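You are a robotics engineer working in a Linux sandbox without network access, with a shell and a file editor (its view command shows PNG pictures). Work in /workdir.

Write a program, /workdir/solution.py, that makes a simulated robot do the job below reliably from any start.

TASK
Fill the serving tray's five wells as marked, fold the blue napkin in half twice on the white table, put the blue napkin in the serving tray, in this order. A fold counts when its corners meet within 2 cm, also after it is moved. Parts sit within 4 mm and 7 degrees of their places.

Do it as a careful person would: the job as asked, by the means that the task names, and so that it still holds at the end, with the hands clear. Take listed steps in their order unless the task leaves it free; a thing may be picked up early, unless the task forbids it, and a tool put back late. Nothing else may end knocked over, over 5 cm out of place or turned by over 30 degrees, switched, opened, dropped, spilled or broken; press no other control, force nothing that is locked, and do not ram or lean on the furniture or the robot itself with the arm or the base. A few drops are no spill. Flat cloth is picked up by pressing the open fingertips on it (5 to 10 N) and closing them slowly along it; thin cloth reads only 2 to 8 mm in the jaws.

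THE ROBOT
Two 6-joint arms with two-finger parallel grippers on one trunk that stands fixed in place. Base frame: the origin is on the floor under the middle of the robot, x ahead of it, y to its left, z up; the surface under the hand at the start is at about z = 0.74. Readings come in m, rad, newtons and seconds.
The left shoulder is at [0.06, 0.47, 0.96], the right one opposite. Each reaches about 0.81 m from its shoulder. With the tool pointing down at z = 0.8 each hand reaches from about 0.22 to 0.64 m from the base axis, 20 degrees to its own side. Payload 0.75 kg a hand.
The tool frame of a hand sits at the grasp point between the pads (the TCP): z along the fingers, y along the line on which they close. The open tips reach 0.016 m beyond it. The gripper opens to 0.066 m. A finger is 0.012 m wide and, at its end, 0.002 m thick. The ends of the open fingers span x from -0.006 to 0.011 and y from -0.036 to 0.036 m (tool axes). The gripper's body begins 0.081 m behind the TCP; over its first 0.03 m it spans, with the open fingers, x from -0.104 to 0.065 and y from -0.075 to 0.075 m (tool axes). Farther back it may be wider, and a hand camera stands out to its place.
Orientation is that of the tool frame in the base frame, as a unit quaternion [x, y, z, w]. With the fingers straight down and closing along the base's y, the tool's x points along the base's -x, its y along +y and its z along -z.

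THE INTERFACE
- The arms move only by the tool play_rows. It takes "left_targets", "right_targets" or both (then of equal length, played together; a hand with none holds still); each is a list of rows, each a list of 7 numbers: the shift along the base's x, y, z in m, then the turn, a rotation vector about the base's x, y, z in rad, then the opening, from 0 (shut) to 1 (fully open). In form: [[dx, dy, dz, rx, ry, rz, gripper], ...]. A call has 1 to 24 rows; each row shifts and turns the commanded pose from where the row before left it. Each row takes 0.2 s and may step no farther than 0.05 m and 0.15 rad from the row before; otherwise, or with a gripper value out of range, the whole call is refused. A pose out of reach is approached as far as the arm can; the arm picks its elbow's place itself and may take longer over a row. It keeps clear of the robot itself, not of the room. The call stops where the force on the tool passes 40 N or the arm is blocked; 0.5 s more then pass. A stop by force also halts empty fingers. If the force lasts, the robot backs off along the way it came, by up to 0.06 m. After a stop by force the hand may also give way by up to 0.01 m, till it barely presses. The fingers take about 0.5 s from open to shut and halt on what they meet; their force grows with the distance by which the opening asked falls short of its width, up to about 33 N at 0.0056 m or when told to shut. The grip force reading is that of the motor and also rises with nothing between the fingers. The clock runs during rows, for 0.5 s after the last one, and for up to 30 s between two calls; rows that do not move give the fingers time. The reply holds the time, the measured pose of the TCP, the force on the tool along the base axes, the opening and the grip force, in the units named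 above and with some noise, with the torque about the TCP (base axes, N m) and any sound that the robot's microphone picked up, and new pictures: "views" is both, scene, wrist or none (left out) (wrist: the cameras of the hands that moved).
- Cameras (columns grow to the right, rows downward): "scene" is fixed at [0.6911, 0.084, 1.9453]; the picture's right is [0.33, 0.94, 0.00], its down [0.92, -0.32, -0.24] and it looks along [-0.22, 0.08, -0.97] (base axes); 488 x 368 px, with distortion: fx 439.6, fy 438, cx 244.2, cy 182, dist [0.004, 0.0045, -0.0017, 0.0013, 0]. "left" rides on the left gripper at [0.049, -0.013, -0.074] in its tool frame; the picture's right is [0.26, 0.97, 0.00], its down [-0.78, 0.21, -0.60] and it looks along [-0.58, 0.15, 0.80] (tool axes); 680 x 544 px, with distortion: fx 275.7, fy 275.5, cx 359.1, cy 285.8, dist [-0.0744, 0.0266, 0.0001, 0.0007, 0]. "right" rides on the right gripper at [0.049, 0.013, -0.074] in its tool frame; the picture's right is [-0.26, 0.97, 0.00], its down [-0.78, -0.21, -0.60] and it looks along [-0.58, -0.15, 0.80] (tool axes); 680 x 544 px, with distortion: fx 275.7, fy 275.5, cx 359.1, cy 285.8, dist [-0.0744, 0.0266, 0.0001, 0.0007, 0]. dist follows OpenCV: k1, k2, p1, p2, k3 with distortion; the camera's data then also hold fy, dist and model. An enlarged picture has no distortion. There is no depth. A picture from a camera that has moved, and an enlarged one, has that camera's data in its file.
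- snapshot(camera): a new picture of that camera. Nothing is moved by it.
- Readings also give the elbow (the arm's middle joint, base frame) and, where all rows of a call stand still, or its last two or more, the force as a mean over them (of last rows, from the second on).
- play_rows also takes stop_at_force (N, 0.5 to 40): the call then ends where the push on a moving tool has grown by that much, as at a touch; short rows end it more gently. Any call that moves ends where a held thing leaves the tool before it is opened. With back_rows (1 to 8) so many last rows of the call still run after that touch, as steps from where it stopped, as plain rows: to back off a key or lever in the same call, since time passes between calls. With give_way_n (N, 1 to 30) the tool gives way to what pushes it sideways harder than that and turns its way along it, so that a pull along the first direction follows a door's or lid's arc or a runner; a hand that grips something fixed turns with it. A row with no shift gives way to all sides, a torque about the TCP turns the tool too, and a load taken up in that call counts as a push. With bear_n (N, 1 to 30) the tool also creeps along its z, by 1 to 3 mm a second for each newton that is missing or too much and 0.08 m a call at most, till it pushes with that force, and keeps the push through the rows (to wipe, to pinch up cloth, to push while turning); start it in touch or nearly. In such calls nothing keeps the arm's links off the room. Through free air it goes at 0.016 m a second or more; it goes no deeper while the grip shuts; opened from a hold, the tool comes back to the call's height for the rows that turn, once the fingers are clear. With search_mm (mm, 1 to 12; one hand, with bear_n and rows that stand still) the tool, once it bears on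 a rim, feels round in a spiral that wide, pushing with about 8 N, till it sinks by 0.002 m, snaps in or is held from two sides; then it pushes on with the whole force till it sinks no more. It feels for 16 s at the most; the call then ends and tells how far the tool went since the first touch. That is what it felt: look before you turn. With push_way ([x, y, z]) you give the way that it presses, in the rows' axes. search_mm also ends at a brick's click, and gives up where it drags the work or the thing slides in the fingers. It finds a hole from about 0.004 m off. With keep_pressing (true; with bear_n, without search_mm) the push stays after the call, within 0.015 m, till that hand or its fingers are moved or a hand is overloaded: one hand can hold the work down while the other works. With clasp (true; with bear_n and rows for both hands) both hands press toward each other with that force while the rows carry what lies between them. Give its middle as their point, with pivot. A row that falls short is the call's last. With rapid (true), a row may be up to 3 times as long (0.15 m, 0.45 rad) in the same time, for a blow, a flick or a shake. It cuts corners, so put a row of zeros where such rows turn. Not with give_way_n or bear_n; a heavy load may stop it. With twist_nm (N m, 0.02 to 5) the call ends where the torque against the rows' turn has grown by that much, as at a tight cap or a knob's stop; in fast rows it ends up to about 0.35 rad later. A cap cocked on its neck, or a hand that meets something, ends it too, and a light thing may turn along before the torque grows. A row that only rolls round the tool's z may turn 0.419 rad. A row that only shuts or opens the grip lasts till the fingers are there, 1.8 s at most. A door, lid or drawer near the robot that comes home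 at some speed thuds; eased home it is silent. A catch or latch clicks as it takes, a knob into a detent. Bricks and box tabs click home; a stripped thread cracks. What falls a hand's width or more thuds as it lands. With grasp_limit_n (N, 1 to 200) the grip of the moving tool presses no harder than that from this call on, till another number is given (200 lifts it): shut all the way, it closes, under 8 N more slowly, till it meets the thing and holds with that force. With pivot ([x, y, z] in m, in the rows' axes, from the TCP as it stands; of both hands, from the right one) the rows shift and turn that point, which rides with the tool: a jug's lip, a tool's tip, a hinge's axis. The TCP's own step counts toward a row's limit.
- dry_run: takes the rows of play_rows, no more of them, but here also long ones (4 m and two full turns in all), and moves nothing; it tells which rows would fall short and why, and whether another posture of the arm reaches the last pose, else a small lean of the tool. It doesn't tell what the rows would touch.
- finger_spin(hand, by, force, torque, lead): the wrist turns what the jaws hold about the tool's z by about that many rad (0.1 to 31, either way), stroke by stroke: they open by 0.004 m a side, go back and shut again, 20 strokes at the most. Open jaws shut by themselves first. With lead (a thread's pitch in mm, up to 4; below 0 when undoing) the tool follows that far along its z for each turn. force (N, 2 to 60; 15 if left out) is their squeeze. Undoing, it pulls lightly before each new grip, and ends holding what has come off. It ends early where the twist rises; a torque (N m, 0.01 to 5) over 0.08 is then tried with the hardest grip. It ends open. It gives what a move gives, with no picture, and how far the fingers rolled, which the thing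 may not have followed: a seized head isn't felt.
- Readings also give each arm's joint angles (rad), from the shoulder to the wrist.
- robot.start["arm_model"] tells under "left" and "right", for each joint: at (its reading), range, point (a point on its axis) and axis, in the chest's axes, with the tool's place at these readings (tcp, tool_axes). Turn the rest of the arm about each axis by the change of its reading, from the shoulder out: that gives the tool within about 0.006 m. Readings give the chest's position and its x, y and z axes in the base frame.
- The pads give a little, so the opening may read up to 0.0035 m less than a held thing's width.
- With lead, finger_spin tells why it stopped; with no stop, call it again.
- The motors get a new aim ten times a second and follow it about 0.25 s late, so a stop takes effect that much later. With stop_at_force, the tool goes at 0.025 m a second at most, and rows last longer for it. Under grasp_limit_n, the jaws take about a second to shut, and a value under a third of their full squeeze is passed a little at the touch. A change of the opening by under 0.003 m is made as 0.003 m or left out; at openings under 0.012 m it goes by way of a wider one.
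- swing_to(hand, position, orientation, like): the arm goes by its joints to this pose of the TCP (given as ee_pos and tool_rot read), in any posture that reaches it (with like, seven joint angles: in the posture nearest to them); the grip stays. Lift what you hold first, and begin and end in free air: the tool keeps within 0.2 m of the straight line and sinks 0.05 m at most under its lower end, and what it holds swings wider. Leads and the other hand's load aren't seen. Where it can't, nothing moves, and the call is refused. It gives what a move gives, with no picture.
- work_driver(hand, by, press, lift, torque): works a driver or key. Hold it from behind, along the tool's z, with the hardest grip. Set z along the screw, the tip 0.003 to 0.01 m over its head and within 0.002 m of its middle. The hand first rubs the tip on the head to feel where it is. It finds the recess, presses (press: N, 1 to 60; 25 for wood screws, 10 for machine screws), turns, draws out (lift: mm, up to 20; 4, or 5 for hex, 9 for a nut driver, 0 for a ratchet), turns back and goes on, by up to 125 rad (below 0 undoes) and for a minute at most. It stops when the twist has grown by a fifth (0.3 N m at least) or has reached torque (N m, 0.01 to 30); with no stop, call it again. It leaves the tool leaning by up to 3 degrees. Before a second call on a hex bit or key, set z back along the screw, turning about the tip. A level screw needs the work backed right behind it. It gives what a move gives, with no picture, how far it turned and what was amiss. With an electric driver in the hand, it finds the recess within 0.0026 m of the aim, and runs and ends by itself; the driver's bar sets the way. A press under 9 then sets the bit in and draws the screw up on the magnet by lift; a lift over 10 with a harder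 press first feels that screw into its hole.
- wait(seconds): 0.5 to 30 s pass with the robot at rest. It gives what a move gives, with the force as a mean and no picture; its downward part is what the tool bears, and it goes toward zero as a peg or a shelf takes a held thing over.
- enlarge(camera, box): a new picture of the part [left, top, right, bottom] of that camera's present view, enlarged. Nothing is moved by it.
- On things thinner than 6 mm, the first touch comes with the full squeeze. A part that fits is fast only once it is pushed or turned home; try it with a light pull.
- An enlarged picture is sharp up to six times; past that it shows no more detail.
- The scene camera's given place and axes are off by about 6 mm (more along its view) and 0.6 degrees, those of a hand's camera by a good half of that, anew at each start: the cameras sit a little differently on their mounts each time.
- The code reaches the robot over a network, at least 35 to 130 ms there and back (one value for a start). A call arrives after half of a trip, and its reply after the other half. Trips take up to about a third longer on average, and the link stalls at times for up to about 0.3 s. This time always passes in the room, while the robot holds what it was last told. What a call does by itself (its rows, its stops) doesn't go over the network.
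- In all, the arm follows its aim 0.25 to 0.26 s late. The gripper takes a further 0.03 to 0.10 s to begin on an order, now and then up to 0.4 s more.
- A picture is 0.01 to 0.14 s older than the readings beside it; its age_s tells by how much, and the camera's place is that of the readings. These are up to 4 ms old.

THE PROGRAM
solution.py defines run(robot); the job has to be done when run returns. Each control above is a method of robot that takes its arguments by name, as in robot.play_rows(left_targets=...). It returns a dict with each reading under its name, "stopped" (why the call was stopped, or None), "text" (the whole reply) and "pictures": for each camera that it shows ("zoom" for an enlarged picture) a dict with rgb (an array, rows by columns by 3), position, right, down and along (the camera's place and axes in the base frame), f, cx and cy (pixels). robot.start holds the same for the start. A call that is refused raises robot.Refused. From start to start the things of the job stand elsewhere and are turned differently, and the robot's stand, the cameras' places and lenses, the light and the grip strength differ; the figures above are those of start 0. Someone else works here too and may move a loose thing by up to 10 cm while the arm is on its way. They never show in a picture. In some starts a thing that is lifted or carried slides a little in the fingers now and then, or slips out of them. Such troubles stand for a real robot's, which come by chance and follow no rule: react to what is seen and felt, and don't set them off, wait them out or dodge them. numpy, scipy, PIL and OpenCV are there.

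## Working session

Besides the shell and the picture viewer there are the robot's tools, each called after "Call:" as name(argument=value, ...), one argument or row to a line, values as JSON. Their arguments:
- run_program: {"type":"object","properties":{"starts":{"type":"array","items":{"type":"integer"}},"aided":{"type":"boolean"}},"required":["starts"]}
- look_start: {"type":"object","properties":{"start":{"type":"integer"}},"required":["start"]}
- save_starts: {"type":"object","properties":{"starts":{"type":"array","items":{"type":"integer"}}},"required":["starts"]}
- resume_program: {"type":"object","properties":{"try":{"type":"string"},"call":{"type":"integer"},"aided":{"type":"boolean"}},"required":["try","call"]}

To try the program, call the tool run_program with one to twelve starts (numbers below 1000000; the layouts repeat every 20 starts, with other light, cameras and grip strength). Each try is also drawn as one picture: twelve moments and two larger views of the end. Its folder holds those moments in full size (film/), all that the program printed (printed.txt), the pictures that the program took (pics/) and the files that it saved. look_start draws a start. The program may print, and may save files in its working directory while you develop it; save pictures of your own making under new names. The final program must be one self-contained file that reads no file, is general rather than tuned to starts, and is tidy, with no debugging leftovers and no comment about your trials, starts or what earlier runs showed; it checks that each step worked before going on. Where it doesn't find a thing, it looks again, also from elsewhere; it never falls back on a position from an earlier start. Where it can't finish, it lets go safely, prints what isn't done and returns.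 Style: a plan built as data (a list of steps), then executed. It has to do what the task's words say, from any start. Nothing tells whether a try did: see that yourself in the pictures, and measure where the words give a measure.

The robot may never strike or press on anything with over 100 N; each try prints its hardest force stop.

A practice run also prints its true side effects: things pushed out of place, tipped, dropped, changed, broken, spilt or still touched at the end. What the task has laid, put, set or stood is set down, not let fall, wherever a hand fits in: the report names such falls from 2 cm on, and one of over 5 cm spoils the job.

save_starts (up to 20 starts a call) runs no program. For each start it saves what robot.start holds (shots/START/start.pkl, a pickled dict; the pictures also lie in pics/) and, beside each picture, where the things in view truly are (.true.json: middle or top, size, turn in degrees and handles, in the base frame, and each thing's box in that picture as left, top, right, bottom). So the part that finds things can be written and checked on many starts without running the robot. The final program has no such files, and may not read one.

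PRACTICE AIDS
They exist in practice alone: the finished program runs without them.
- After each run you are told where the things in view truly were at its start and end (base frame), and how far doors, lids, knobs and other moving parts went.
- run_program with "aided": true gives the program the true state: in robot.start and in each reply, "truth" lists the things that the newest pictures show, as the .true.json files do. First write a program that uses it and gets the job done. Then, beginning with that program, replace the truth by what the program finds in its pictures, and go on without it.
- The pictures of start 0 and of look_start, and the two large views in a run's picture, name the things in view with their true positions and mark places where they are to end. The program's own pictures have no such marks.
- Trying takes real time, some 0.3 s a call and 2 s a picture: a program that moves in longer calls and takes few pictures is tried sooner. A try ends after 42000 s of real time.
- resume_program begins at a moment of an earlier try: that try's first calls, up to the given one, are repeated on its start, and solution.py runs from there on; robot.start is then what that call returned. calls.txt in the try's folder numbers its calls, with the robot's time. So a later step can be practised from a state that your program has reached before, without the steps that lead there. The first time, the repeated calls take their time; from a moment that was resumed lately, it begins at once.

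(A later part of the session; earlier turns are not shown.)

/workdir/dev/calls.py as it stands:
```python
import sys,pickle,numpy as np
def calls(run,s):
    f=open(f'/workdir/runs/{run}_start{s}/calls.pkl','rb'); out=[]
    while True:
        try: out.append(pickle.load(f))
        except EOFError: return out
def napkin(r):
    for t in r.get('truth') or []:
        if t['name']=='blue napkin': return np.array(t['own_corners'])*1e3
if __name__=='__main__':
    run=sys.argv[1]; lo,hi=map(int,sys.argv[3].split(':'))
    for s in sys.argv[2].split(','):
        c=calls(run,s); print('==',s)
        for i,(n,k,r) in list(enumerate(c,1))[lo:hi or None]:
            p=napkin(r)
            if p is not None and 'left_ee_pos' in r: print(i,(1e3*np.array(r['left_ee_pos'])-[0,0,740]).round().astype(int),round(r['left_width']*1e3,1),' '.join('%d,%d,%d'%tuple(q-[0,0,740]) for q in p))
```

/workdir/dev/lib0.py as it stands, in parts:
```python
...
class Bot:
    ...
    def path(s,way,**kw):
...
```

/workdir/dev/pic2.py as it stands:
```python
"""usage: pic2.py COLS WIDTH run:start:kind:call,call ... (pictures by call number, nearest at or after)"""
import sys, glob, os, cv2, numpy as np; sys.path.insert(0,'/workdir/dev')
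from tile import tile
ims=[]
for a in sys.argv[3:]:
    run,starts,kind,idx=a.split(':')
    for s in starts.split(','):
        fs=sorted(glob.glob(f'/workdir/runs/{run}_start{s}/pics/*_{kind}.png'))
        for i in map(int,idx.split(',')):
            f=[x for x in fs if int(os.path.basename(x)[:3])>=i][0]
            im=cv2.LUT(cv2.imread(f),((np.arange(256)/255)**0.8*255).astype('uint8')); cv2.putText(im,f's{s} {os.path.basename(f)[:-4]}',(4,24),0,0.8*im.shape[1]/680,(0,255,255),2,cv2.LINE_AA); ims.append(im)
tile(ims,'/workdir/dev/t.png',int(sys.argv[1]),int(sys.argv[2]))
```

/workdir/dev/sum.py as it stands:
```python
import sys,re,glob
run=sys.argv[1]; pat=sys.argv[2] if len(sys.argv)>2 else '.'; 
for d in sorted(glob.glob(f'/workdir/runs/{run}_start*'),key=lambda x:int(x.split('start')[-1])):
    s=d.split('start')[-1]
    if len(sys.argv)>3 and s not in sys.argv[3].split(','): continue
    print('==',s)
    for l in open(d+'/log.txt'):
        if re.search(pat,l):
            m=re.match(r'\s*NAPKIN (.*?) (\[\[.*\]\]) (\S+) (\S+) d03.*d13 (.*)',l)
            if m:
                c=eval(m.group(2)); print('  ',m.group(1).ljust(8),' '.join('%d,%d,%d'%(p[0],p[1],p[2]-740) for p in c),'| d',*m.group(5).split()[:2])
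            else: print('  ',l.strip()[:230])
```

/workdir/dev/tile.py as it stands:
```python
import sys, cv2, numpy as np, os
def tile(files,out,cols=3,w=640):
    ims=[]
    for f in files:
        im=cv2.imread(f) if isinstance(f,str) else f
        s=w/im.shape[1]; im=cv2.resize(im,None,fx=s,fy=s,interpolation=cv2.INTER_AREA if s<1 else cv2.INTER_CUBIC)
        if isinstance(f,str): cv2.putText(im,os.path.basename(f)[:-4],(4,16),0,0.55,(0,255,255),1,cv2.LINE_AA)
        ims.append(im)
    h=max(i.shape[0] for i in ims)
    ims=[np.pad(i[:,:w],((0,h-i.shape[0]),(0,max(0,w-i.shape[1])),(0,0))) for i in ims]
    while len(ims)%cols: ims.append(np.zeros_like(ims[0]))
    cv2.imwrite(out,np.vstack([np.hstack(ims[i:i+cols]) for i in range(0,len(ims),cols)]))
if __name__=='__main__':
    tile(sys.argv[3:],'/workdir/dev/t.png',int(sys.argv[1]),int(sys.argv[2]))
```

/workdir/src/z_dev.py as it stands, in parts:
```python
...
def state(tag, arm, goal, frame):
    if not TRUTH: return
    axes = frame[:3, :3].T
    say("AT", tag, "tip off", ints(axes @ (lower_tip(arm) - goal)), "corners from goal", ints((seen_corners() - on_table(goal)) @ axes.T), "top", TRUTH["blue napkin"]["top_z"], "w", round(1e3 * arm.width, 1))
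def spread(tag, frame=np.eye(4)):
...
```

```bash
cd /workdir && grep -l "held thing left" runs/*/log.txt runs/*/printed.txt 2>/dev/null | tr '\n' ' '; echo; for r in $(ls runs | cut -c1-3 | sort -u); do n=$(cat runs/${r}_start*/log.txt runs/${r}_start*/printed.txt 2>/dev/null | grep -c "^ *grips"); [ $n -gt 0 ] && echo "$r $(ls -d runs/${r}_start* | wc -l) starts, $n grips"; done; sed -n '/STEP stand the salt/,/\[66\]/p' runs/033_start0/log.txt | cut -c1-250; python3 - <<'E'
import sys; sys.path.insert(0,'dev')
from calls import calls
c=calls('033',0)
for i in range(55,110):
    n,k,r=c[i]
    for t in r.get('truth') or []:
        if 'salt' in t['name']: print(i+1,n,t)
E
```

```text
runs/008_start2/log.txt runs/008_start4/log.txt runs/012_start3/log.txt runs/012_start4/log.txt runs/012_start8/log.txt runs/013_start2/log.txt runs/013_start9/log.txt runs/015_start5/log.txt runs/018_start11/log.txt runs/018_start3/log.txt runs/019_start0/log.txt runs/019_start1/log.txt runs/019_start10/log.txt runs/019_start11/log.txt runs/019_start15/log.txt runs/019_start2/log.txt runs/019_start3/log.txt runs/019_start4/log.txt runs/019_start5/log.txt runs/019_start7/log.txt runs/019_start8/log.txt runs/019_start9/log.txt runs/033_start0/log.txt 
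027 12 starts, 42 grips
028 12 starts, 82 grips
033 12 starts, 96 grips
STEP stand the salt shaker in its well 52
    grips salt shaker 2.05 lean 0.0 0.0 [84.8 80.3] room 26 12
[53] t=113.8 (148) | l [545.7 244.1 886.1] e[ 2.4 -0.5  8.1] F[-13.   5.  -1.] w49.0 
[54] t=115.8 (150) | l [566.9 235.3 846.1] e[ 3.3 -0.6 10.9] F[ 2. -1.  2.] w49.0 
    bearings left 132 0.9 0.7 [-0.4 -0.  -0.4 -0.8 -1.7 -0.5] [-0.1  0.  -0.1]
    sighted salt shaker 0.9 [ 0.2 -0.7] [ 2.5  0.1 57.2]
[55] t=117.2 (151) | l [562.1 236.3 818.7] e[-2.   1.  -1.9] F[-12.   4.   1.] w49.0 
    bearings left 119 0.91 1.0 [ 0.2  0.4 -0.4 -2.3 -1.8 -0.8] [ 0.1  0.1 -0.1]
    sighted salt shaker 0.91 [0.1 0. ] [-1.9  1.3 30.1]
    sighted salt shaker 0.69 [-0.4  1. ] [-1.3  0.3 30.1]
[56] t=118.6 (152) | l [562.5 236.8 789.3] e[-1.   0.6  0.8] F[-15.   5.   2.] w49.0 
[57] t=120.2 (154) | l [563.  237.2 789.2] e[ 0.5  0.4 -0.1] F[-13.   6.   1.] w25.5 
    bearings left 92 0.92 0.9 [-0.  -0.2 -0.8 -0.4 -1.2  1.2] [ 0.  -0.1  0.2]
    sighted salt shaker 0.77 [-1.   0.6] [0.3 0.1 0.3]
[58] t=123.0 (157) | l [503.5 327.2 862.9] e[ 64.7 -87.7  30.4] F[-3.  1. -0.] w0.0 stopped in row 8 (left hand): the held thing left the tool; the commanded pose is now the measured one stopped in row 8 (left hand): the held thing left the tool; the
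    NOT SEATED an arm was stopped on its way (stopped in row 8 (left hand): the held thing left the tool; the commanded pose is now the measured one)
[59] t=124.0 (157) | l [508.1 326.6 902.3] e[ 4.7 -0.5  9.6] F[-0. -0. -5.] w0.0 
[60] t=125.5 (158) | l [508.7 326.3 904.2] e[ 5.3 -0.8 11.5] F[ 0. -1. -3.] w47.9 
[61] t=127.0 (159) | l [514.3 325.9 958.2] e[ 5.7 -0.3  9.1] F[ 0.  1. -5.] w47.9 
[62] t=130.0 (161) | l [ 243.7  558.6 1011.7] e[ 3.7 -1.1 11.9] F[5. 2. 3.] w47.9 | r [ 238.8 -500.6  998.5] e[-1.2 -0.6 -1.5] F[ 3. -2.  1.] w66.1 
    tray fit 343 0.81 [0.5 1.3 0.3 0.  0.  6.4]
    seated? butter pot 0.69 [ 0.8 -0.7]
    seated? dip pot 0.78 [0.4 0.8]
    seated? salt shaker 0.1 [-7.9  8.1]
    seated? pepper shaker -0.0 [ 8.1 -1.3]
    seated? juice glass 0.1 [5.5 0.7]
    spotted salt shaker 0.81 [568.9 318.4 799.5]
    spotted pepper shaker 0.55 [594.2 277.9 799.5]
    spotted juice glass 0.82 [575.4 413.4 826. ]
[65] t=134.6 (167) | l [570.9 357.9 914.2] e[3.6 0.1 9.4] F[-13.   3.  -2.] w66.1 
    bearings left 182 0.87 1.0 [-0.1  0.3  0.8 -2.  -0.1 -1. ] [-0.   0.1 -0.1]
[66] t=137.7 (169) | l [552.9 299.1 907.8] e[ 1.8 -0.8  2.9] F[ 9. -2.  0.] w66.1 
56 play_rows {'name': 'white salt shaker', 'centre': [0.571, 0.245, 0.773], 'size': [0.027, 0.027, 0.055], 'yaw': 86.0, 'tilt': 0, 'foot_top_z': [0.746, 0.801]}
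57 play_rows {'name': 'white salt shaker', 'centre': [0.57, 0.245, 0.774], 'size': [0.027, 0.027, 0.055], 'yaw': 86.0, 'tilt': 1, 'foot_top_z': [0.746, 0.802]}
58 play_rows {'name': 'white salt shaker', 'centre': [0.586, 0.295, 0.76], 'size': [0.027, 0.027, 0.055], 'yaw': 91.0, 'tilt': 90, 'foot_top_z': [0.745, 0.774]}
59 play_rows {'name': 'white salt shaker', 'centre': [0.586, 0.295, 0.76], 'size': [0.027, 0.027, 0.055], 'yaw': 91.0, 'tilt': 90, 'foot_top_z': [0.745, 0.774]}
60 play_rows {'name': 'white salt shaker', 'centre': [0.586, 0.295, 0.76], 'size': [0.027, 0.027, 0.055], 'yaw': 91.0, 'tilt': 90, 'foot_top_z': [0.745, 0.774]}
61 play_rows {'name': 'white salt shaker', 'centre': [0.586, 0.295, 0.76], 'size': [0.027, 0.027, 0.055], 'yaw': 91.0, 'tilt': 90, 'foot_top_z': [0.745, 0.774]}
62 play_rows {'name': 'white salt shaker', 'centre': [0.586, 0.295, 0.76], 'size': [0.027, 0.027, 0.055], 'yaw': 91.0, 'tilt': 90, 'foot_top_z': [0.745, 0.774]}
63 snapshot {'name': 'white salt shaker', 'centre': [0.586, 0.295, 0.76], 'size': [0.027, 0.027, 0.055], 'yaw': 91.0, 'tilt': 90, 'foot_top_z': [0.745, 0.774]}
64 enlarge {'name': 'white salt shaker', 'centre': [0.586, 0.295, 0.76], 'size': [0.027, 0.027, 0.055], 'yaw': 91.0, 'tilt': 90, 'foot_top_z': [0.745, 0.774]}
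65 play_rows {'name': 'white salt shaker', 'centre': [0.586, 0.295, 0.76], 'size': [0.027, 0.027, 0.055], 'yaw': 91.0, 'tilt': 90, 'foot_top_z': [0.745, 0.774]}
66 play_rows {'name': 'white salt shaker', 'centre': [0.586, 0.295, 0.76], 'size': [0.027, 0.027, 0.055], 'yaw': 91.0, 'tilt': 90, 'foot_top_z': [0.745, 0.774]}
67 play_rows {'name': 'white salt shaker', 'centre': [0.586, 0.295, 0.76], 'size': [0.027, 0.027, 0.055], 'yaw': 91.0, 'tilt': 90, 'foot_top_z': [0.745, 0.774]}
68 play_rows {'name': 'white salt shaker', 'centre': [0.586, 0.295, 0.76], 'size': [0.027, 0.027, 0.055], 'yaw': 91.0, 'tilt': 90, 'foot_top_z': [0.745, 0.774]}
69 play_rows {'name': 'white salt shaker', 'centre': [0.586, 0.295, 0.76], 'size': [0.027, 0.027, 0.055], 'yaw': 91.0, 'tilt': 90, 'foot_top_z': [0.745, 0.774]}
70 play_rows {'name': 'white salt shaker', 'centre': [0.586, 0.295, 0.76], 'size': [0.027, 0.027, 0.055], 'yaw': 91.0, 'tilt': 90, 'foot_top_z': [0.745, 0.774]}
71 snapshot {'name': 'white salt shaker', 'centre': [0.586, 0.295, 0.76], 'size': [0.027, 0.027, 0.055], 'yaw': 91.0, 'tilt': 90, 'foot_top_z': [0.745, 0.774]}
72 enlarge {'name': 'white salt shaker', 'centre': [0.586, 0.295, 0.76], 'size': [0.027, 0.027, 0.055], 'yaw': 91.0, 'tilt': 90, 'foot_top_z': [0.745, 0.774]}
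73 play_rows {'name': 'white salt shaker', 'centre': [0.586, 0.295, 0.76], 'size': [0.027, 0.027, 0.055], 'yaw': 91.0, 'tilt': 90, 'foot_top_z': [0.745, 0.774]}
74 play_rows {'name': 'white salt shaker', 'centre': [0.586, 0.295, 0.76], 'size': [0.027, 0.027, 0.055], 'yaw': 91.0, 'tilt': 90, 'foot_top_z': [0.745, 0.774]}
75 play_rows {'name': 'white salt shaker', 'centre': [0.586, 0.295, 0.76], 'size': [0.027, 0.027, 0.055], 'yaw': 91.0, 'tilt': 90, 'foot_top_z': [0.745, 0.774]}
76 play_rows {'name': 'white salt shaker', 'centre': [0.586, 0.295, 0.76], 'size': [0.027, 0.027, 0.055], 'yaw': 91.0, 'tilt': 90, 'foot_top_z': [0.745, 0.774]}
77 play_rows {'name': 'white salt shaker', 'centre': [0.586, 0.295, 0.76], 'size': [0.027, 0.027, 0.055], 'yaw': 91.0, 'tilt': 90, 'foot_top_z': [0.745, 0.774]}
78 snapshot {'name': 'white salt shaker', 'centre': [0.586, 0.295, 0.76], 'size': [0.027, 0.027, 0.055], 'yaw': 91.0, 'tilt': 90, 'foot_top_z': [0.745, 0.774]}
79 enlarge {'name': 'white salt shaker', 'centre': [0.586, 0.295, 0.76], 'size': [0.027, 0.027, 0.055], 'yaw': 91.0, 'tilt': 90, 'foot_top_z': [0.745, 0.774]}
80 play_rows {'name': 'white salt shaker', 'centre': [0.586, 0.295, 0.76], 'size': [0.027, 0.027, 0.055], 'yaw': 91.0, 'tilt': 90, 'foot_top_z': [0.745, 0.774]}
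81 play_rows {'name': 'white salt shaker', 'centre': [0.586, 0.295, 0.76], 'size': [0.027, 0.027, 0.055], 'yaw': 91.0, 'tilt': 90, 'foot_top_z': [0.745, 0.774]}
82 play_rows {'name': 'white salt shaker', 'centre': [0.586, 0.295, 0.76], 'size': [0.027, 0.027, 0.055], 'yaw': 91.0, 'tilt': 90, 'foot_top_z': [0.745, 0.774]}
83 play_rows {'name': 'white salt shaker', 'centre': [0.586, 0.295, 0.76], 'size': [0.027, 0.027, 0.055], 'yaw': 91.0, 'tilt': 90, 'foot_top_z': [0.745, 0.774]}
84 play_rows {'name': 'white salt shaker', 'centre': [0.586, 0.295, 0.76], 'size': [0.027, 0.027, 0.055], 'yaw': 91.0, 'tilt': 90, 'foot_top_z': [0.745, 0.774]}
85 play_rows {'name': 'white salt shaker', 'centre': [0.586, 0.295, 0.76], 'size': [0.027, 0.027, 0.055], 'yaw': 91.0, 'tilt': 90, 'foot_top_z': [0.745, 0.774]}
86 snapshot {'name': 'white salt shaker', 'centre': [0.586, 0.295, 0.76], 'size': [0.027, 0.027, 0.055], 'yaw': 91.0, 'tilt': 90, 'foot_top_z': [0.745, 0.774]}
87 enlarge {'name': 'white salt shaker', 'centre': [0.586, 0.295, 0.76], 'size': [0.027, 0.027, 0.055], 'yaw': 91.0, 'tilt': 90, 'foot_top_z': [0.745, 0.774]}
88 play_rows {'name': 'white salt shaker', 'centre': [0.586, 0.295, 0.76], 'size': [0.027, 0.027, 0.055], 'yaw': 91.0, 'tilt': 90, 'foot_top_z': [0.745, 0.774]}
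89 play_rows {'name': 'white salt shaker', 'centre': [0.586, 0.295, 0.76], 'size': [0.027, 0.027, 0.055], 'yaw': 91.0, 'tilt': 90, 'foot_top_z': [0.745, 0.774]}
90 play_rows {'name': 'white salt shaker', 'centre': [0.586, 0.295, 0.76], 'size': [0.027, 0.027, 0.055], 'yaw': 91.0, 'tilt': 90, 'foot_top_z': [0.745, 0.774]}
91 play_rows {'name': 'white salt shaker', 'centre': [0.586, 0.295, 0.76], 'size': [0.027, 0.027, 0.055], 'yaw': 91.0, 'tilt': 90, 'foot_top_z': [0.745, 0.774]}
92 play_rows {'name': 'white salt shaker', 'centre': [0.586, 0.295, 0.76], 'size': [0.027, 0.027, 0.055], 'yaw': 91.0, 'tilt': 90, 'foot_top_z': [0.745, 0.774]}
93 snapshot {'name': 'white salt shaker', 'centre': [0.586, 0.295, 0.76], 'size': [0.027, 0.027, 0.055], 'yaw': 91.0, 'tilt': 90, 'foot_top_z': [0.745, 0.774]}
94 enlarge {'name': 'white salt shaker', 'centre': [0.586, 0.295, 0.76], 'size': [0.027, 0.027, 0.055], 'yaw': 91.0, 'tilt': 90, 'foot_top_z': [0.745, 0.774]}
95 play_rows {'name': 'white salt shaker', 'centre': [0.586, 0.295, 0.76], 'size': [0.027, 0.027, 0.055], 'yaw': 91.0, 'tilt': 90, 'foot_top_z': [0.745, 0.774]}
96 play_rows {'name': 'white salt shaker', 'centre': [0.586, 0.295, 0.76], 'size': [0.027, 0.027, 0.055], 'yaw': 91.0, 'tilt': 90, 'foot_top_z': [0.745, 0.774]}
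97 play_rows {'name': 'white salt shaker', 'centre': [0.586, 0.295, 0.76], 'size': [0.027, 0.027, 0.055], 'yaw': 91.0, 'tilt': 90, 'foot_top_z': [0.745, 0.774]}
98 play_rows {'name': 'white salt shaker', 'centre': [0.586, 0.295, 0.76], 'size': [0.027, 0.027, 0.055], 'yaw': 91.0, 'tilt': 90, 'foot_top_z': [0.745, 0.774]}
99 play_rows {'name': 'white salt shaker', 'centre': [0.586, 0.295, 0.76], 'size': [0.027, 0.027, 0.055], 'yaw': 91.0, 'tilt': 90, 'foot_top_z': [0.745, 0.774]}
100 play_rows {'name': 'white salt shaker', 'centre': [0.586, 0.295, 0.76], 'size': [0.027, 0.027, 0.055], 'yaw': 91.0, 'tilt': 90, 'foot_top_z': [0.745, 0.774]}
101 snapshot {'name': 'white salt shaker', 'centre': [0.586, 0.295, 0.76], 'size': [0.027, 0.027, 0.055], 'yaw': 91.0, 'tilt': 90, 'foot_top_z': [0.745, 0.774]}
102 enlarge {'name': 'white salt shaker', 'centre': [0.586, 0.295, 0.76], 'size': [0.027, 0.027, 0.055], 'yaw': 91.0, 'tilt': 90, 'foot_top_z': [0.745, 0.774]}
103 play_rows {'name': 'white salt shaker', 'centre': [0.586, 0.295, 0.76], 'size': [0.027, 0.027, 0.055], 'yaw': 91.0, 'tilt': 90, 'foot_top_z': [0.745, 0.774]}
104 play_rows {'name': 'white salt shaker', 'centre': [0.586, 0.295, 0.76], 'size': [0.027, 0.027, 0.055], 'yaw': 91.0, 'tilt': 90, 'foot_top_z': [0.745, 0.774]}
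105 play_rows {'name': 'white salt shaker', 'centre': [0.586, 0.295, 0.76], 'size': [0.027, 0.027, 0.055], 'yaw': 91.0, 'tilt': 90, 'foot_top_z': [0.745, 0.774]}
106 play_rows {'name': 'white salt shaker', 'centre': [0.586, 0.295, 0.76], 'size': [0.027, 0.027, 0.055], 'yaw': 91.0, 'tilt': 90, 'foot_top_z': [0.745, 0.774]}
107 play_rows {'name': 'white salt shaker', 'centre': [0.586, 0.295, 0.76], 'size': [0.027, 0.027, 0.055], 'yaw': 91.0, 'tilt': 90, 'foot_top_z': [0.745, 0.774]}
108 play_rows {'name': 'white salt shaker', 'centre': [0.586, 0.295, 0.76], 'size': [0.027, 0.027, 0.055], 'yaw': 91.0, 'tilt': 90, 'foot_top_z': [0.745, 0.774]}
109 play_rows {'name': 'white salt shaker', 'centre': [0.586, 0.295, 0.76], 'size': [0.027, 0.027, 0.055], 'yaw': 91.0, 'tilt': 90, 'foot_top_z': [0.745, 0.774]}
110 play_rows {'name': 'white salt shaker', 'centre': [0.586, 0.295, 0.76], 'size': [0.027, 0.027, 0.055], 'yaw': 91.0, 'tilt': 90, 'foot_top_z': [0.745, 0.774]}
```

View /workdir/runs/033_start0/film.png

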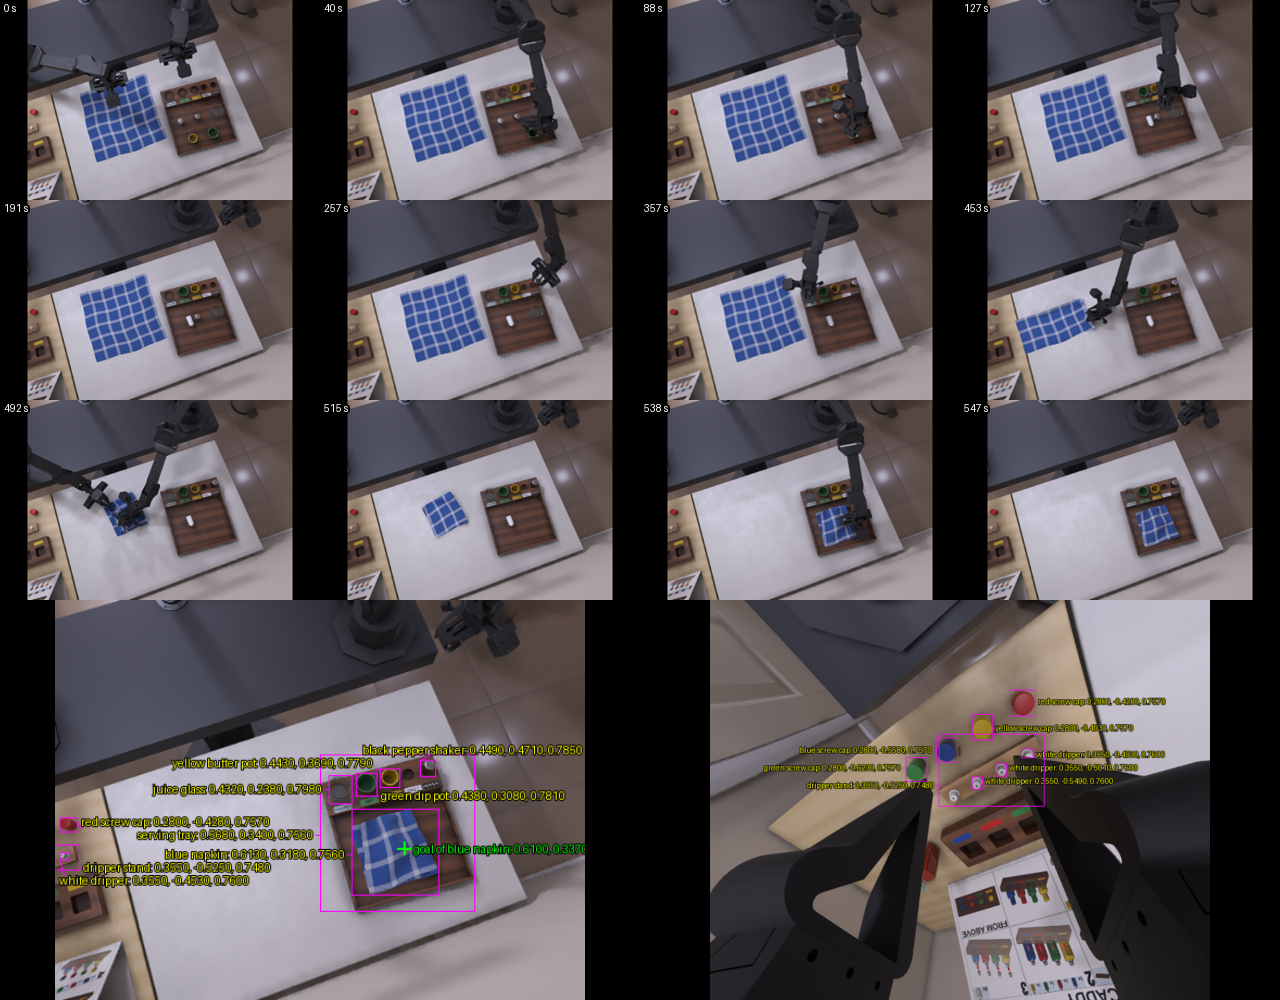

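```bash
cd /workdir && python3 dev/sum.py 033 'SPREAD (fold1|left off|before|END)|AT (shut|laid|seen|drawn)|held|FOLD2|FINAL|WIDTH' | grep -v "held thing" | sed 's/corners from goal//; s/\], \[/][/g; s/, /,/g' | cut -c1-170
```

```text
== 0
   closed left [-0.7  2.6  2.1] WIDTH 1.9
   closed right [-1.6 -1.   2.9] WIDTH 1.9
   SPREAD fold1 370 [[4,368,1][1,2,1][-1,-2,1][-13,364,2]] at [522,-353] top 0.757 0.51
   AT shut tip off [-1,-1,4]  [[44,27,21][44,-336,1][43,-339,1][33,20,23]] top 0.767 w 1.9
   AT seen tip off [-44,-27,9]  [[2,0,20][0,-363,1][-1,-367,1][-10,-7,23]] top 0.766 w 1.9
   closed right [-1.9 12.8  3.4] WIDTH 0.0
   AT seen tip off [-46,-36,8]  [[-3,-5,19][2,-361,1][1,-364,1][-13,-13,22]] top 0.765 w 2.3
   closed right [-0.3 11.9  3.5] WIDTH 2.3
   held [46,36,0]
   AT drawn tip off [-42,221,187]  [[1,254,194][0,3,1][-1,1,1][-7,241,203]] top 0.945 w 1.9
   AT laid tip off [-46,33,14]  [[-22,74,14][2,8,1][1,5,1][-12,51,32]] top 0.772 w 1.9
   SPREAD left off 19 [[1,-14,3][1,1,1][-1,-1,1][-10,-16,1]] at [530,-81] top 0.766 0.27
   FOLD2 misses closed,open [[9,-7][10,-4]]
   SPREAD before carry 19 [[1,14,3][-1,-1,1][1,1,1][11,15,1]] at [530,-81] top 0.766 0.27
   closed left [4.9 9.9 4.4] WIDTH 8.7
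   SPREAD END 16 [[2,3,9][-1,0,7][1,0,8][14,5,9]] at [689,219] top 0.781 0.25
   FINAL seated 4 margins [35,21] [66,26] sides [181,179]
== 1
   closed left [ 2.3 -3.3  4.1] WIDTH 1.6
   closed right [0.6 1.2 2.8] WIDTH 2.2
   SPREAD fold1 370 [[2,368,1][-1,3,1][1,-3,2][-9,365,2]] at [527,-289] top 0.762 0.52
   AT shut tip off [0,-1,4]  [[43,26,18][41,-335,1][44,-340,2][35,20,21]] top 0.766 w 1.8
   AT seen tip off [-43,-26,10]  [[0,1,16][-2,-361,1][0,-366,2][-8,-5,21]] top 0.765 w 2.0
   closed right [-1.2 12.5  4.3] WIDTH 2.0
   held [44,26,0]
   AT drawn tip off [-41,222,188]  [[5,247,199][-3,5,1][-2,0,2][-3,239,202]] top 0.943 w 1.8
   AT laid tip off [-44,36,14]  [[1,55,31][-2,13,1][-1,9,2][-9,49,33]] top 0.773 w 1.8
   SPREAD left off 19 [[6,-15,1][-1,2,1][1,-2,2][-3,-17,1]] at [549,-67] top 0.77 0.26
   FOLD2 misses closed,open [[10,-11][12,-1]]
   SPREAD before carry 19 [[-4,16,1][1,-2,1][-1,2,2][5,17,1]] at [549,-67] top 0.77 0.26
   closed left [ 2.8 11.3  4.3] WIDTH 4.0
   SPREAD END 16 [[-7,-3,8][1,-1,7][-1,1,8][7,2,9]] at [528,270] top 0.777 0.26
   FINAL seated 5 margins [69,14] [25,25] sides [184,186]
== 3
   closed left [-1.2  1.7  2.6] WIDTH 1.8
   closed right [1.5 0.6 2.6] WIDTH 1.8
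   SPREAD fold1 371 [[1,369,1][0,2,1][0,-2,1][-12,363,2]] at [522,-317] top 0.759 0.51
   AT shut tip off [-2,-2,6]  [[48,28,21][46,-335,1][45,-339,1][37,23,21]] top 0.768 w 1.8
   AT seen tip off [-47,-30,10]  [[2,0,20][2,-363,1][1,-367,1][-9,-5,20]] top 0.768 w 1.8
   closed right [-1.6 13.2  5. ] WIDTH 0.0
   AT seen tip off [-46,-42,10]  [[1,-7,17][2,-362,1][2,-365,1][-8,-16,20]] top 0.768 w 1.8
   closed right [-1.7 11.8  4.6] WIDTH 1.8
   held [46,42,0]
   AT drawn tip off [-55,229,187]  [[-26,275,181][0,1,1][-1,0,1][-23,263,192]] top 0.944 w 1.8
   AT laid tip off [-45,35,13]  [[-2,72,20][0,1,1][-2,0,1][-6,49,37]] top 0.777 w 1.8
   SPREAD left off 12 [[8,-9,1][0,1,1][0,-1,1][-1,-10,1]] at [521,-96] top 0.76 0.27
   FOLD2 misses closed,open [[13,-3][15,-6]]
   SPREAD before carry 12 [[-8,10,1][-1,-1,1][1,1,1][2,10,1]] at [521,-96] top 0.76 0.27
   closed left [1.8 8.9 3.5] WIDTH 4.1
   SPREAD END 17 [[-9,-14,9][-1,0,7][1,0,8][-2,-15,9]] at [619,258] top 0.766 0.27
   FINAL seated 5 margins [74,20] [24,20] sides [189,184]
== 4
   closed left [-1.   1.5  1.5] WIDTH 2.0
   closed right [-1.1 -2.7  1.6] WIDTH 8.4
   SPREAD fold1 372 [[11,369,1][-11,3,1][11,-3,1][-1,363,2]] at [520,-276] top 0.759 0.51
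   AT shut tip off [-1,1,1]  [[126,-42,1][16,-333,1][33,-341,1][114,-43,2]] top 0.774 w 0.0
== 6
   closed left [-0.4  4.2  1.8] WIDTH 0.0
   closed right [-3.4 -1.7  2.4] WIDTH 2.4
   closed left [-3.3 -0.5  2.1] WIDTH 1.9
   closed right [-3.6 -1.9  2.8] WIDTH 2.4
   SPREAD fold1 387 [[-26,376,1][0,11,1][0,-11,1][-10,356,1]] at [526,-286] top 0.756 0.55
   AT shut tip off [-3,-1,1]  [[26,36,26][40,-317,1][39,-339,1][43,21,15]] top 0.772 w 2.0
   AT seen tip off [-55,-27,7]  [[-27,10,27][-2,-342,1][-1,-365,1][-10,-4,15]] top 0.772 w 2.0
   closed right [-0.5 12.5  1.9] WIDTH 2.4
   held [55,27,0]
   AT drawn tip off [-59,223,185]  [[-33,262,206][0,20,1][1,-1,1][-22,254,186]] top 0.954 w 1.9
   AT laid tip off [-57,34,14]  [[-31,71,34][0,25,1][1,4,1][-13,40,37]] top 0.783 w 1.9
   SPREAD left off 57 [[-30,-38,1][-1,11,1][1,-11,1][-8,-24,5]] at [548,-72] top 0.765 0.28
   FOLD2 misses closed,open [[-26,-3][-21,-22]]
   SPREAD before carry 57 [[27,40,1][1,-11,1][-1,11,1][7,24,5]] at [548,-72] top 0.765 0.28
   closed left [5.3 9.2 4.8] WIDTH 3.1
   SPREAD END 38 [[24,20,7][0,-8,7][0,8,7][9,10,10]] at [519,288] top 0.781 0.26
   FINAL seated 5 margins [50,5] [38,29] sides [189,185]
== 7
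   closed left [ 0.1 -0.3  3.6] WIDTH 3.2
   closed right [3.  1.7 3.9] WIDTH 1.6
   SPREAD fold1 370 [[8,368,1][-1,2,1][1,-2,2][-6,365,2]] at [521,-285] top 0.759 0.52
   AT shut tip off [-2,-1,5]  [[46,29,15][40,-337,1][42,-340,2][34,25,17]] top 0.764 w 2.0
   AT seen tip off [-44,-28,9]  [[4,2,15][-2,-364,1][0,-366,2][-9,-2,17]] top 0.764 w 2.0
   closed right [-1.5 13.9  4.6] WIDTH 1.6
   held [45,27,0]
   AT drawn tip off [-56,226,186]  [[-12,263,192][-4,1,1][-2,-2,2][-19,250,196]] top 0.942 w 2.0
   AT laid tip off [-44,34,12]  [[4,62,23][-4,0,1][-2,-3,2][-7,48,31]] top 0.771 w 2.0
   SPREAD left off 12 [[6,-2,2][0,2,1][0,-2,2][-5,-6,3]] at [542,-76] top 0.763 0.27
   FOLD2 misses closed,open [[11,2][14,0]]
   SPREAD before carry 12 [[-6,2,2][0,-2,1][0,2,2][5,6,3]] at [542,-76] top 0.763 0.27
   SPREAD before carry 12 [[-6,2,2][0,-2,1][0,2,2][5,6,3]] at [542,-76] top 0.763 0.27
   SPREAD before carry 12 [[-6,2,2][0,-2,1][0,2,2][5,6,3]] at [542,-76] top 0.763 0.27
== 9
   closed left [ 0.4 -2.8  3.3] WIDTH 1.9
   closed right [ 0.9 -1.8  2.2] WIDTH 3.4
   SPREAD fold1 366 [[6,366,1][0,1,1][0,-1,2][-11,365,2]] at [526,-313] top 0.761 0.5
   AT shut tip off [0,0,3]  [[48,26,15][44,-338,1][46,-338,2][37,24,21]] top 0.763 w 1.9
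   AT seen tip off [-44,-28,7]  [[5,-1,14][0,-366,1][2,-366,2][-7,-4,20]] top 0.762 w 1.9
   closed right [-1.2 13.4  3.2] WIDTH 2.8
   held [44,27,0]
   AT drawn tip off [-47,222,188]  [[-3,254,190][-1,0,1][0,0,2][-8,244,201]] top 0.945 w 1.9
   AT laid tip off [-42,34,18]  [[-6,68,11][-3,0,1][-1,-1,2][-6,56,33]] top 0.775 w 1.9
   SPREAD left off 19 [[10,-16,3][-1,0,1][1,0,2][-1,-19,1]] at [542,-74] top 0.773 0.27
   FOLD2 misses closed,open [[11,-10][14,-14]]
   SPREAD before carry 19 [[-10,16,3][1,0,1][-1,0,2][2,19,1]] at [542,-74] top 0.773 0.27
   closed left [3.4 9.9 4.6] WIDTH 3.4
   SPREAD END 27 [[-18,-10,7][1,0,7][-1,0,7][4,5,9]] at [475,231] top 0.768 0.27
   FINAL seated 5 margins [68,12] [27,21] sides [192,180]
== 10
   closed left [-2.1  0.7  4.8] WIDTH 2.0
   closed right [2.7 1.8 3.8] WIDTH 2.0
   SPREAD fold1 370 [[5,368,1][1,2,1][-1,-2,1][-10,364,2]] at [508,-323] top 0.758 0.52
   AT shut tip off [-1,-2,3]  [[44,26,22][45,-337,1][43,-340,1][34,20,23]] top 0.767 w 2.0
   AT seen tip off [-43,-29,9]  [[1,0,21][2,-363,1][1,-366,1][-8,-7,23]] top 0.767 w 2.4
   closed right [-1.8 13.6  4.1] WIDTH 3.4
   held [44,29,0]
   AT drawn tip off [-43,217,189]  [[1,246,191][1,3,1][-1,0,1][-6,235,202]] top 0.945 w 2.0
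   AT laid tip off [-43,33,14]  [[4,57,26][2,9,1][0,6,1][-8,49,31]] top 0.771 w 2.0
   SPREAD left off 16 [[7,-10,1][1,2,1][-1,-2,1][-5,-13,2]] at [532,-80] top 0.76 0.27
   FOLD2 misses closed,open [[17,-9][17,3]]
   SPREAD before carry 16 [[-6,11,1][-1,-2,1][1,2,1][7,12,2]] at [532,-80] top 0.76 0.27
   closed left [2.2 8.7 6.6] WIDTH 5.4
   SPREAD END 17 [[-6,-5,7][-1,0,7][1,0,8][9,2,9]] at [656,199] top 0.771 0.26
   FINAL seated 4 margins [51,8] [47,39] sides [184,183]
== 14
   closed left [-0.6  1.8  3. ] WIDTH 2.3
   closed right [-1.9  0.6  3.2] WIDTH 1.9
   SPREAD fold1 373 [[0,370,1][1,3,1][-1,-3,1][-11,363,2]] at [519,-314] top 0.757 0.52
   AT shut tip off [2,-2,6]  [[45,30,20][45,-333,1][45,-339,1][38,22,22]] top 0.768 w 1.9
   AT seen tip off [-45,-29,11]  [[-1,2,20][1,-361,1][1,-367,1][-8,-5,22]] top 0.768 w 1.9
   closed right [-2.3 13.6  4.4] WIDTH 1.7
   held [45,29,0]
   AT drawn tip off [-61,224,189]  [[-15,254,198][1,6,1][0,0,1][-22,243,204]] top 0.947 w 1.9
   AT laid tip off [-45,36,14]  [[0,63,26][1,5,1][0,-1,1][-7,50,34]] top 0.775 w 1.9
   SPREAD left off 8 [[2,-4,3][0,3,1][0,-3,1][-4,-4,2]] at [549,-83] top 0.769 0.26
   FOLD2 misses closed,open [[4,4][6,0]]
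   SPREAD before carry 8 [[-2,4,3][0,-3,1][0,3,1][4,4,2]] at [549,-83] top 0.769 0.26
   SPREAD before carry 8 [[-2,4,3][0,-3,1][0,3,1][4,4,2]] at [549,-83] top 0.769 0.26
   SPREAD before carry 8 [[-2,4,3][0,-3,1][0,3,1][4,4,2]] at [549,-83] top 0.769 0.26
== 17
   closed left [0.4 1.8 2. ] WIDTH 2.8
   closed right [-2.4 -0.5  2. ] WIDTH 2.4
   SPREAD fold1 369 [[-1,367,1][1,2,1][-1,-2,1][-21,362,2]] at [541,-295] top 0.759 0.51
   AT shut tip off [-4,1,0]  [[51,29,7][45,-335,1][44,-339,1][32,19,18]] top 0.761 w 2.0
   AT seen tip off [-50,-26,7]  [[3,3,7][2,-362,1][1,-366,1][-14,-8,17]] top 0.761 w 2.0
   closed right [-3.  13.1  4.4] WIDTH 0.0
   AT seen tip off [-53,-36,6]  [[-2,-3,7][2,-360,1][1,-364,1][-17,-17,17]] top 0.761 w 2.0
   closed right [-0.9 12.1  4.3] WIDTH 2.0
   held [53,36,0]
   AT drawn tip off [-46,219,187]  [[-17,263,166][0,4,1][-1,1,1][-7,237,200]] top 0.941 w 2.0
   AT laid tip off [-55,32,17]  [[-20,76,19][1,3,1][-1,0,4][-19,45,34]] top 0.774 w 2.0
   SPREAD left off 30 [[0,-21,1][1,1,1][-1,-1,1][-13,-25,1]] at [552,-60] top 0.761 0.27
   FOLD2 misses closed,open [[13,-20][14,-12]]
   SPREAD before carry 30 [[2,21,1][-1,-1,1][1,1,1][16,23,1]] at [552,-60] top 0.761 0.27
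   closed left [1.3 4.6 3.5] WIDTH 8.8
   SPREAD END 26 [[0,1,8][-1,-1,7][1,1,7][16,18,8]] at [669,221] top 0.768 0.27
   FINAL seated 5 margins [14,18] [63,8] sides [183,193]
== 18
   closed left [0.9 2.3 2.3] WIDTH 1.8
   closed right [-1.2 -2.5  3.1] WIDTH 1.8
   SPREAD fold1 368 [[4,366,1][1,2,1][-1,-2,1][-10,361,2]] at [537,-301] top 0.758 0.51
   AT shut tip off [0,-1,5]  [[48,30,20][46,-333,1][44,-337,1][36,24,21]] top 0.766 w 2.2
   AT seen tip off [-44,-29,10]  [[5,1,20][2,-361,1][0,-365,1][-8,-4,21]] top 0.766 w 2.2
   closed right [-1.  13.9  4.4] WIDTH 1.8
   held [44,29,0]
   AT drawn tip off [-37,212,188]  [[6,252,185][0,-1,1][-3,-2,1][1,238,192]] top 0.944 w 2.2
   AT laid tip off [-44,35,14]  [[-4,76,17][0,4,1][-2,3,1][-7,45,35]] top 0.775 w 2.2
   SPREAD left off 14 [[11,-9,1][1,1,1][-1,-1,1][-2,-9,1]] at [557,-61] top 0.76 0.27
   FOLD2 misses closed,open [[12,0][15,-3]]
   SPREAD before carry 14 [[-10,9,1][-1,-1,1][1,1,1][2,9,1]] at [557,-61] top 0.76 0.27
   closed left [3.5 9.4 4.2] WIDTH 5.0
   SPREAD END 16 [[-8,-6,7][-1,0,7][1,0,8][7,1,8]] at [507,214] top 0.77 0.27
   FINAL seated 5 margins [34,1] [54,38] sides [186,183]
== 19
   closed left [ 1.  -3.5  3.6] WIDTH 2.0
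   closed right [ 1.3 -0.   2.5] WIDTH 2.0
   SPREAD fold1 371 [[1,368,1][0,3,1][0,-3,1][-8,361,2]] at [528,-288] top 0.763 0.53
   AT shut tip off [-1,-2,6]  [[43,29,23][42,-331,1][42,-337,1][37,21,22]] top 0.769 w 2.0
   AT seen tip off [-47,-29,10]  [[-3,2,23][0,-357,1][0,-363,1][-9,-6,22]] top 0.769 w 2.0
   closed right [ 0.4 14.4  5. ] WIDTH 0.0
   AT seen tip off [-49,-38,10]  [[-8,-3,22][0,-355,1][0,-361,1][-13,-12,22]] top 0.769 w 2.0
   closed right [ 0.2 11.8  4.4] WIDTH 2.0
   held [49,39,0]
   AT drawn tip off [-49,217,188]  [[-8,251,197][2,4,1][1,-1,1][-10,239,203]] top 0.948 w 2.0
   AT laid tip off [-49,34,14]  [[-17,75,18][2,4,1][1,0,1][-12,51,36]] top 0.776 w 2.0
   SPREAD left off 15 [[-3,-9,3][0,2,1][0,-2,1][-9,-9,2]] at [547,-78] top 0.768 0.26
   FOLD2 misses closed,open [[1,3][7,-8]]
   SPREAD before carry 15 [[3,9,3][0,-2,1][0,2,1][9,9,2]] at [547,-78] top 0.768 0.26
   closed left [2.7 9.3 4.9] WIDTH 10.5
   SPREAD END 16 [[-4,-3,9][-1,0,7][1,0,7][8,6,9]] at [646,215] top 0.769 0.27
   FINAL seated 5 margins [23,25] [75,20] sides [182,186]
```

```bash
cd /workdir && sed -n '/STEP fold the napkin in half [0-9]/,$p' runs/033_start4/log.txt | sed 's/corners from goal//; s/\], \[/][/g; s/, /,/g' | cut -c1-210 | tail -48; python3 dev/pic2.py 3 1500 033:4:left:88,101,102,103,104,105
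```

```text
    pressed right [-1.8 -3.8  2.3] [-0.9  0.4 -0.4]
[76] t=137.5 (192) | r [ 493.8 -184.4  757.5] e[-3.2 13.5 -0.7] F[6. 7. 7.] w62.2 
[77] t=138.9 (195) | r [ 496.1 -192.9  850.5] e[ 2.8 -7.5 -0.7] F[-1.  0. -3.] w62.2 
[78] t=143.2 (197) | l [119.1 699.1 999.6] e[-1.1 -0.5  0.3] F[-0. -5. -3.] w64.1 | r [ 122.5 -671.   997.6] e[  1.9 -10.2  -1. ] F[ 0.  5. -3.] w62.2 
    draw clear 0.0
    truth map residual [ 1.5  1.1 -0.1 -0.4  0.8 -1.1 -2.3  0.4]
[81] t=148.3 (203) | l [453.1 113.4 852.6] e[-0.5  1.   2.1] F[-9. 10. -0.] w45.9 | r [ 500.5 -208.8  851.5] e[  3.4 -10.1   1.8] F[-9. -6.  0.] w47.3 
    bearings left 500 1.0 1.4 [ 0.6 -1.   1.1 -1.   0.2  1.3] [0. 0. 0.]
    bearings right 478 0.98 1.2 [-1.4  0.6 -0.  -0.9  3.7  0.4] [0. 0. 0.]
[82] t=149.7 (204) | l [451.4 114.5 765.9] e[0.2 0.1 0.5] F[0. 1. 2.] w45.9 | r [ 496.2 -205.7  767.3] e[ 1.8 -5.1  2.5] F[2. 0. 3.] w47.3 
[83] t=152.2 (211) | l [452.7 113.8 757.5] e[ 1.4 -0.6 -8. ] F[-2.  3.  7.] w45.9 | r [ 494.8 -201.6  757.7] e[ 0.3 -0.7 -7.1] F[-4. -4.  7.] w47.0 
    pressed left [-1.5  1.6  1.5] [ 0.3  0.3 -0.2]
    pressed right [-2.6 -4.2  1.8] [-0.7  0.6 -0.3]
[84] t=155.6 (225) | l [453.2 113.7 757.4] e[ 0.5 -0.1  0. ] F[-6.  7.  7.] w2.0 | r [ 496.3 -200.1  757.5] e[ 1.5  1.5 -0.2] F[-3. -2.  6.] w8.4 
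    closed left [-1.   1.5  1.5] WIDTH 2.0
    closed right [-1.1 -2.7  1.6] WIDTH 8.4
    NAPKIN closed [[283,122,741][335,-238,741][654,-203,741][599,156,741]] 0.757 0.93 d03 d12 d01 d23 d02 d13 318 321 364 363 493 474
    left_y 0.035
[85] t=157.3 (230) | l [451.3 110.6 797.9] e[-1.3 -3.1  1. ] F[ 0.  0. -4.] w2.0 | r [ 496.2 -199.1  798.1] e[0.1 2.4 1.8] F[ 2.  0. -5.] w1.4 
[86] t=161.2 (248) | l [572.6  46.2 935.6] e[-2.  -3.9  0.6] F[ 1. -1.  2.] w2.0 | r [ 579.7 -266.2  938.2] e[-1.2  2.3  2.4] F[-12.  -5.  -2.] w1.4 
    NAPKIN hanging [[588,81,762][562,-276,755][579,-295,759][589,66,769]] 0.934 0.12 d03 d12 d01 d23 d02 d13 17 26 358 361 376 343
[87] t=164.2 (261) | l [576.2  59.8 930.9] e[-1.5 -3.9 -2.4] F[10. -7. -3.] w2.0 
[88] t=165.4 (264) | l [572.4  62.3 926.3] e[-2.4 -2.6 -2.5] F[ 9. -6. -3.] w2.0 
[89] t=169.5 (278) | l [357.6  53.6 760.3] e[ 0.8  0.  -0.1] F[ 4. -6. -5.] w1.7 | r [ 363.8 -266.9  765.6] e[-1.1  2.2  1.2] F[ 6.  4. -5.] w1.4 
    NAPKIN laid [[514,85,741][504,-279,741][525,-285,741][503,77,742]] 0.763 0.51 d03 d12 d01 d23 d02 d13 14 22 364 363 370 356
[90] t=170.5 (281) | r [ 365.  -266.5  770.1] e[-0.2  2.   1.6] F[-1. -2. -4.] w19.9 
[91] t=172.3 (285) | r [ 345.6 -266.2  855.7] e[-1.7  3.2  0.7] F[-0. -1. -5.] w19.9 
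[92] t=176.1 (297) | r [ 238.4 -497.9  999.8] e[-1.   2.2  1.4] F[ 1.  1. -5.] w19.9 
SPREAD fold1 372 [[11,369,1][-11,3,1][11,-3,1][-1,363,2]] at [520,-276] top 0.759 0.51
    sides [0,179,0,177]
STEP take the folded napkin's open corner 94
[95] t=177.7 (302) | r [ 239.5 -499.7  998. ] e[ 0.   0.4 -0.5] F[-4.  2. -3.] w19.9 
[98] t=182.5 (319) | r [ 452.1 -124.5  853. ] e[-1.3  2.   3.4] F[-9. -8.  0.] w60.8 
    bearings right 193 0.89 1.5 [ 1.5  0.6  0.9 -2.8 -1.2  0.3] [0. 0. 0.]
[99] t=183.9 (323) | r [ 451.7 -126.8  768.5] e[0.1 1.6 1.8] F[2. 2. 4.] w60.8 
[100] t=186.9 (332) | r [ 452.9 -127.9  759. ] e[ 1.1  0.6 -7.7] F[-2. -1.  6.] w60.5 
    pressed right [-0.7 -3.   3.1] [-0.7  0.2 -0.4]
AT pinned tip off [-4,4,2]  [[150,45,1][132,-321,1][153,-327,1][139,39,2]] top 0.76 w 1.7
[101] t=189.3 (340) | l [370.3  42.3 778.3] e[ 0.5  0.7 -0.5] F[ 0. -1.  3.] w54.9 
AT open tip off [1,0,0]  [[150,45,1][132,-321,1][153,-327,1][141,37,2]] top 0.766 w 54.9
[102] t=193.2 (353) | l [474.5  55.7 778.8] e[-2.3 -1.1  0.1] F[-6.  5.  4.] w54.9 
AT slid tip off [-2,-2,0]  [[123,-35,1][17,-333,1][33,-341,1][111,-37,2]] top 0.775 w 54.9
[103] t=196.6 (364) | l [475.1  58.9 779. ] e[0.6 0.3 0.5] F[-8.  5.  4.] w54.9 
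AT round tip off [0,0,0]  [[125,-41,1][16,-333,1][33,-341,1][114,-43,2]] top 0.775 w 54.9
[104] t=198.6 (371) | l [472.5  72.9 758.7] e[-0.9  0.8 -2.7] F[ 2. -2.  1.] w0.0 
AT shut tip off [-1,1,1]  [[126,-42,1][16,-333,1][33,-341,1][114,-43,2]] top 0.774 w 0.0
[105] t=200.5 (377) | r [ 454.9 -128.7  854.6] e[1.3 0.1 1.8] F[-1.  0. -5.] w60.5 
TROUBLE the napkin has slipped out of the fingers
```

View /workdir/dev/t.png

```text
read_image /workdir/dev/t.png failed: ret.returncode=1, ret.stderr=b'convert: the picture is 4500x2400 pixels; each side may be at most 4096\n'
```

```bash
cd /workdir && python3 dev/pic2.py 3 520 033:4:left:89,101,102,104 033:4:zoom:94 033:4:right:98
```

```text
(no output)
```

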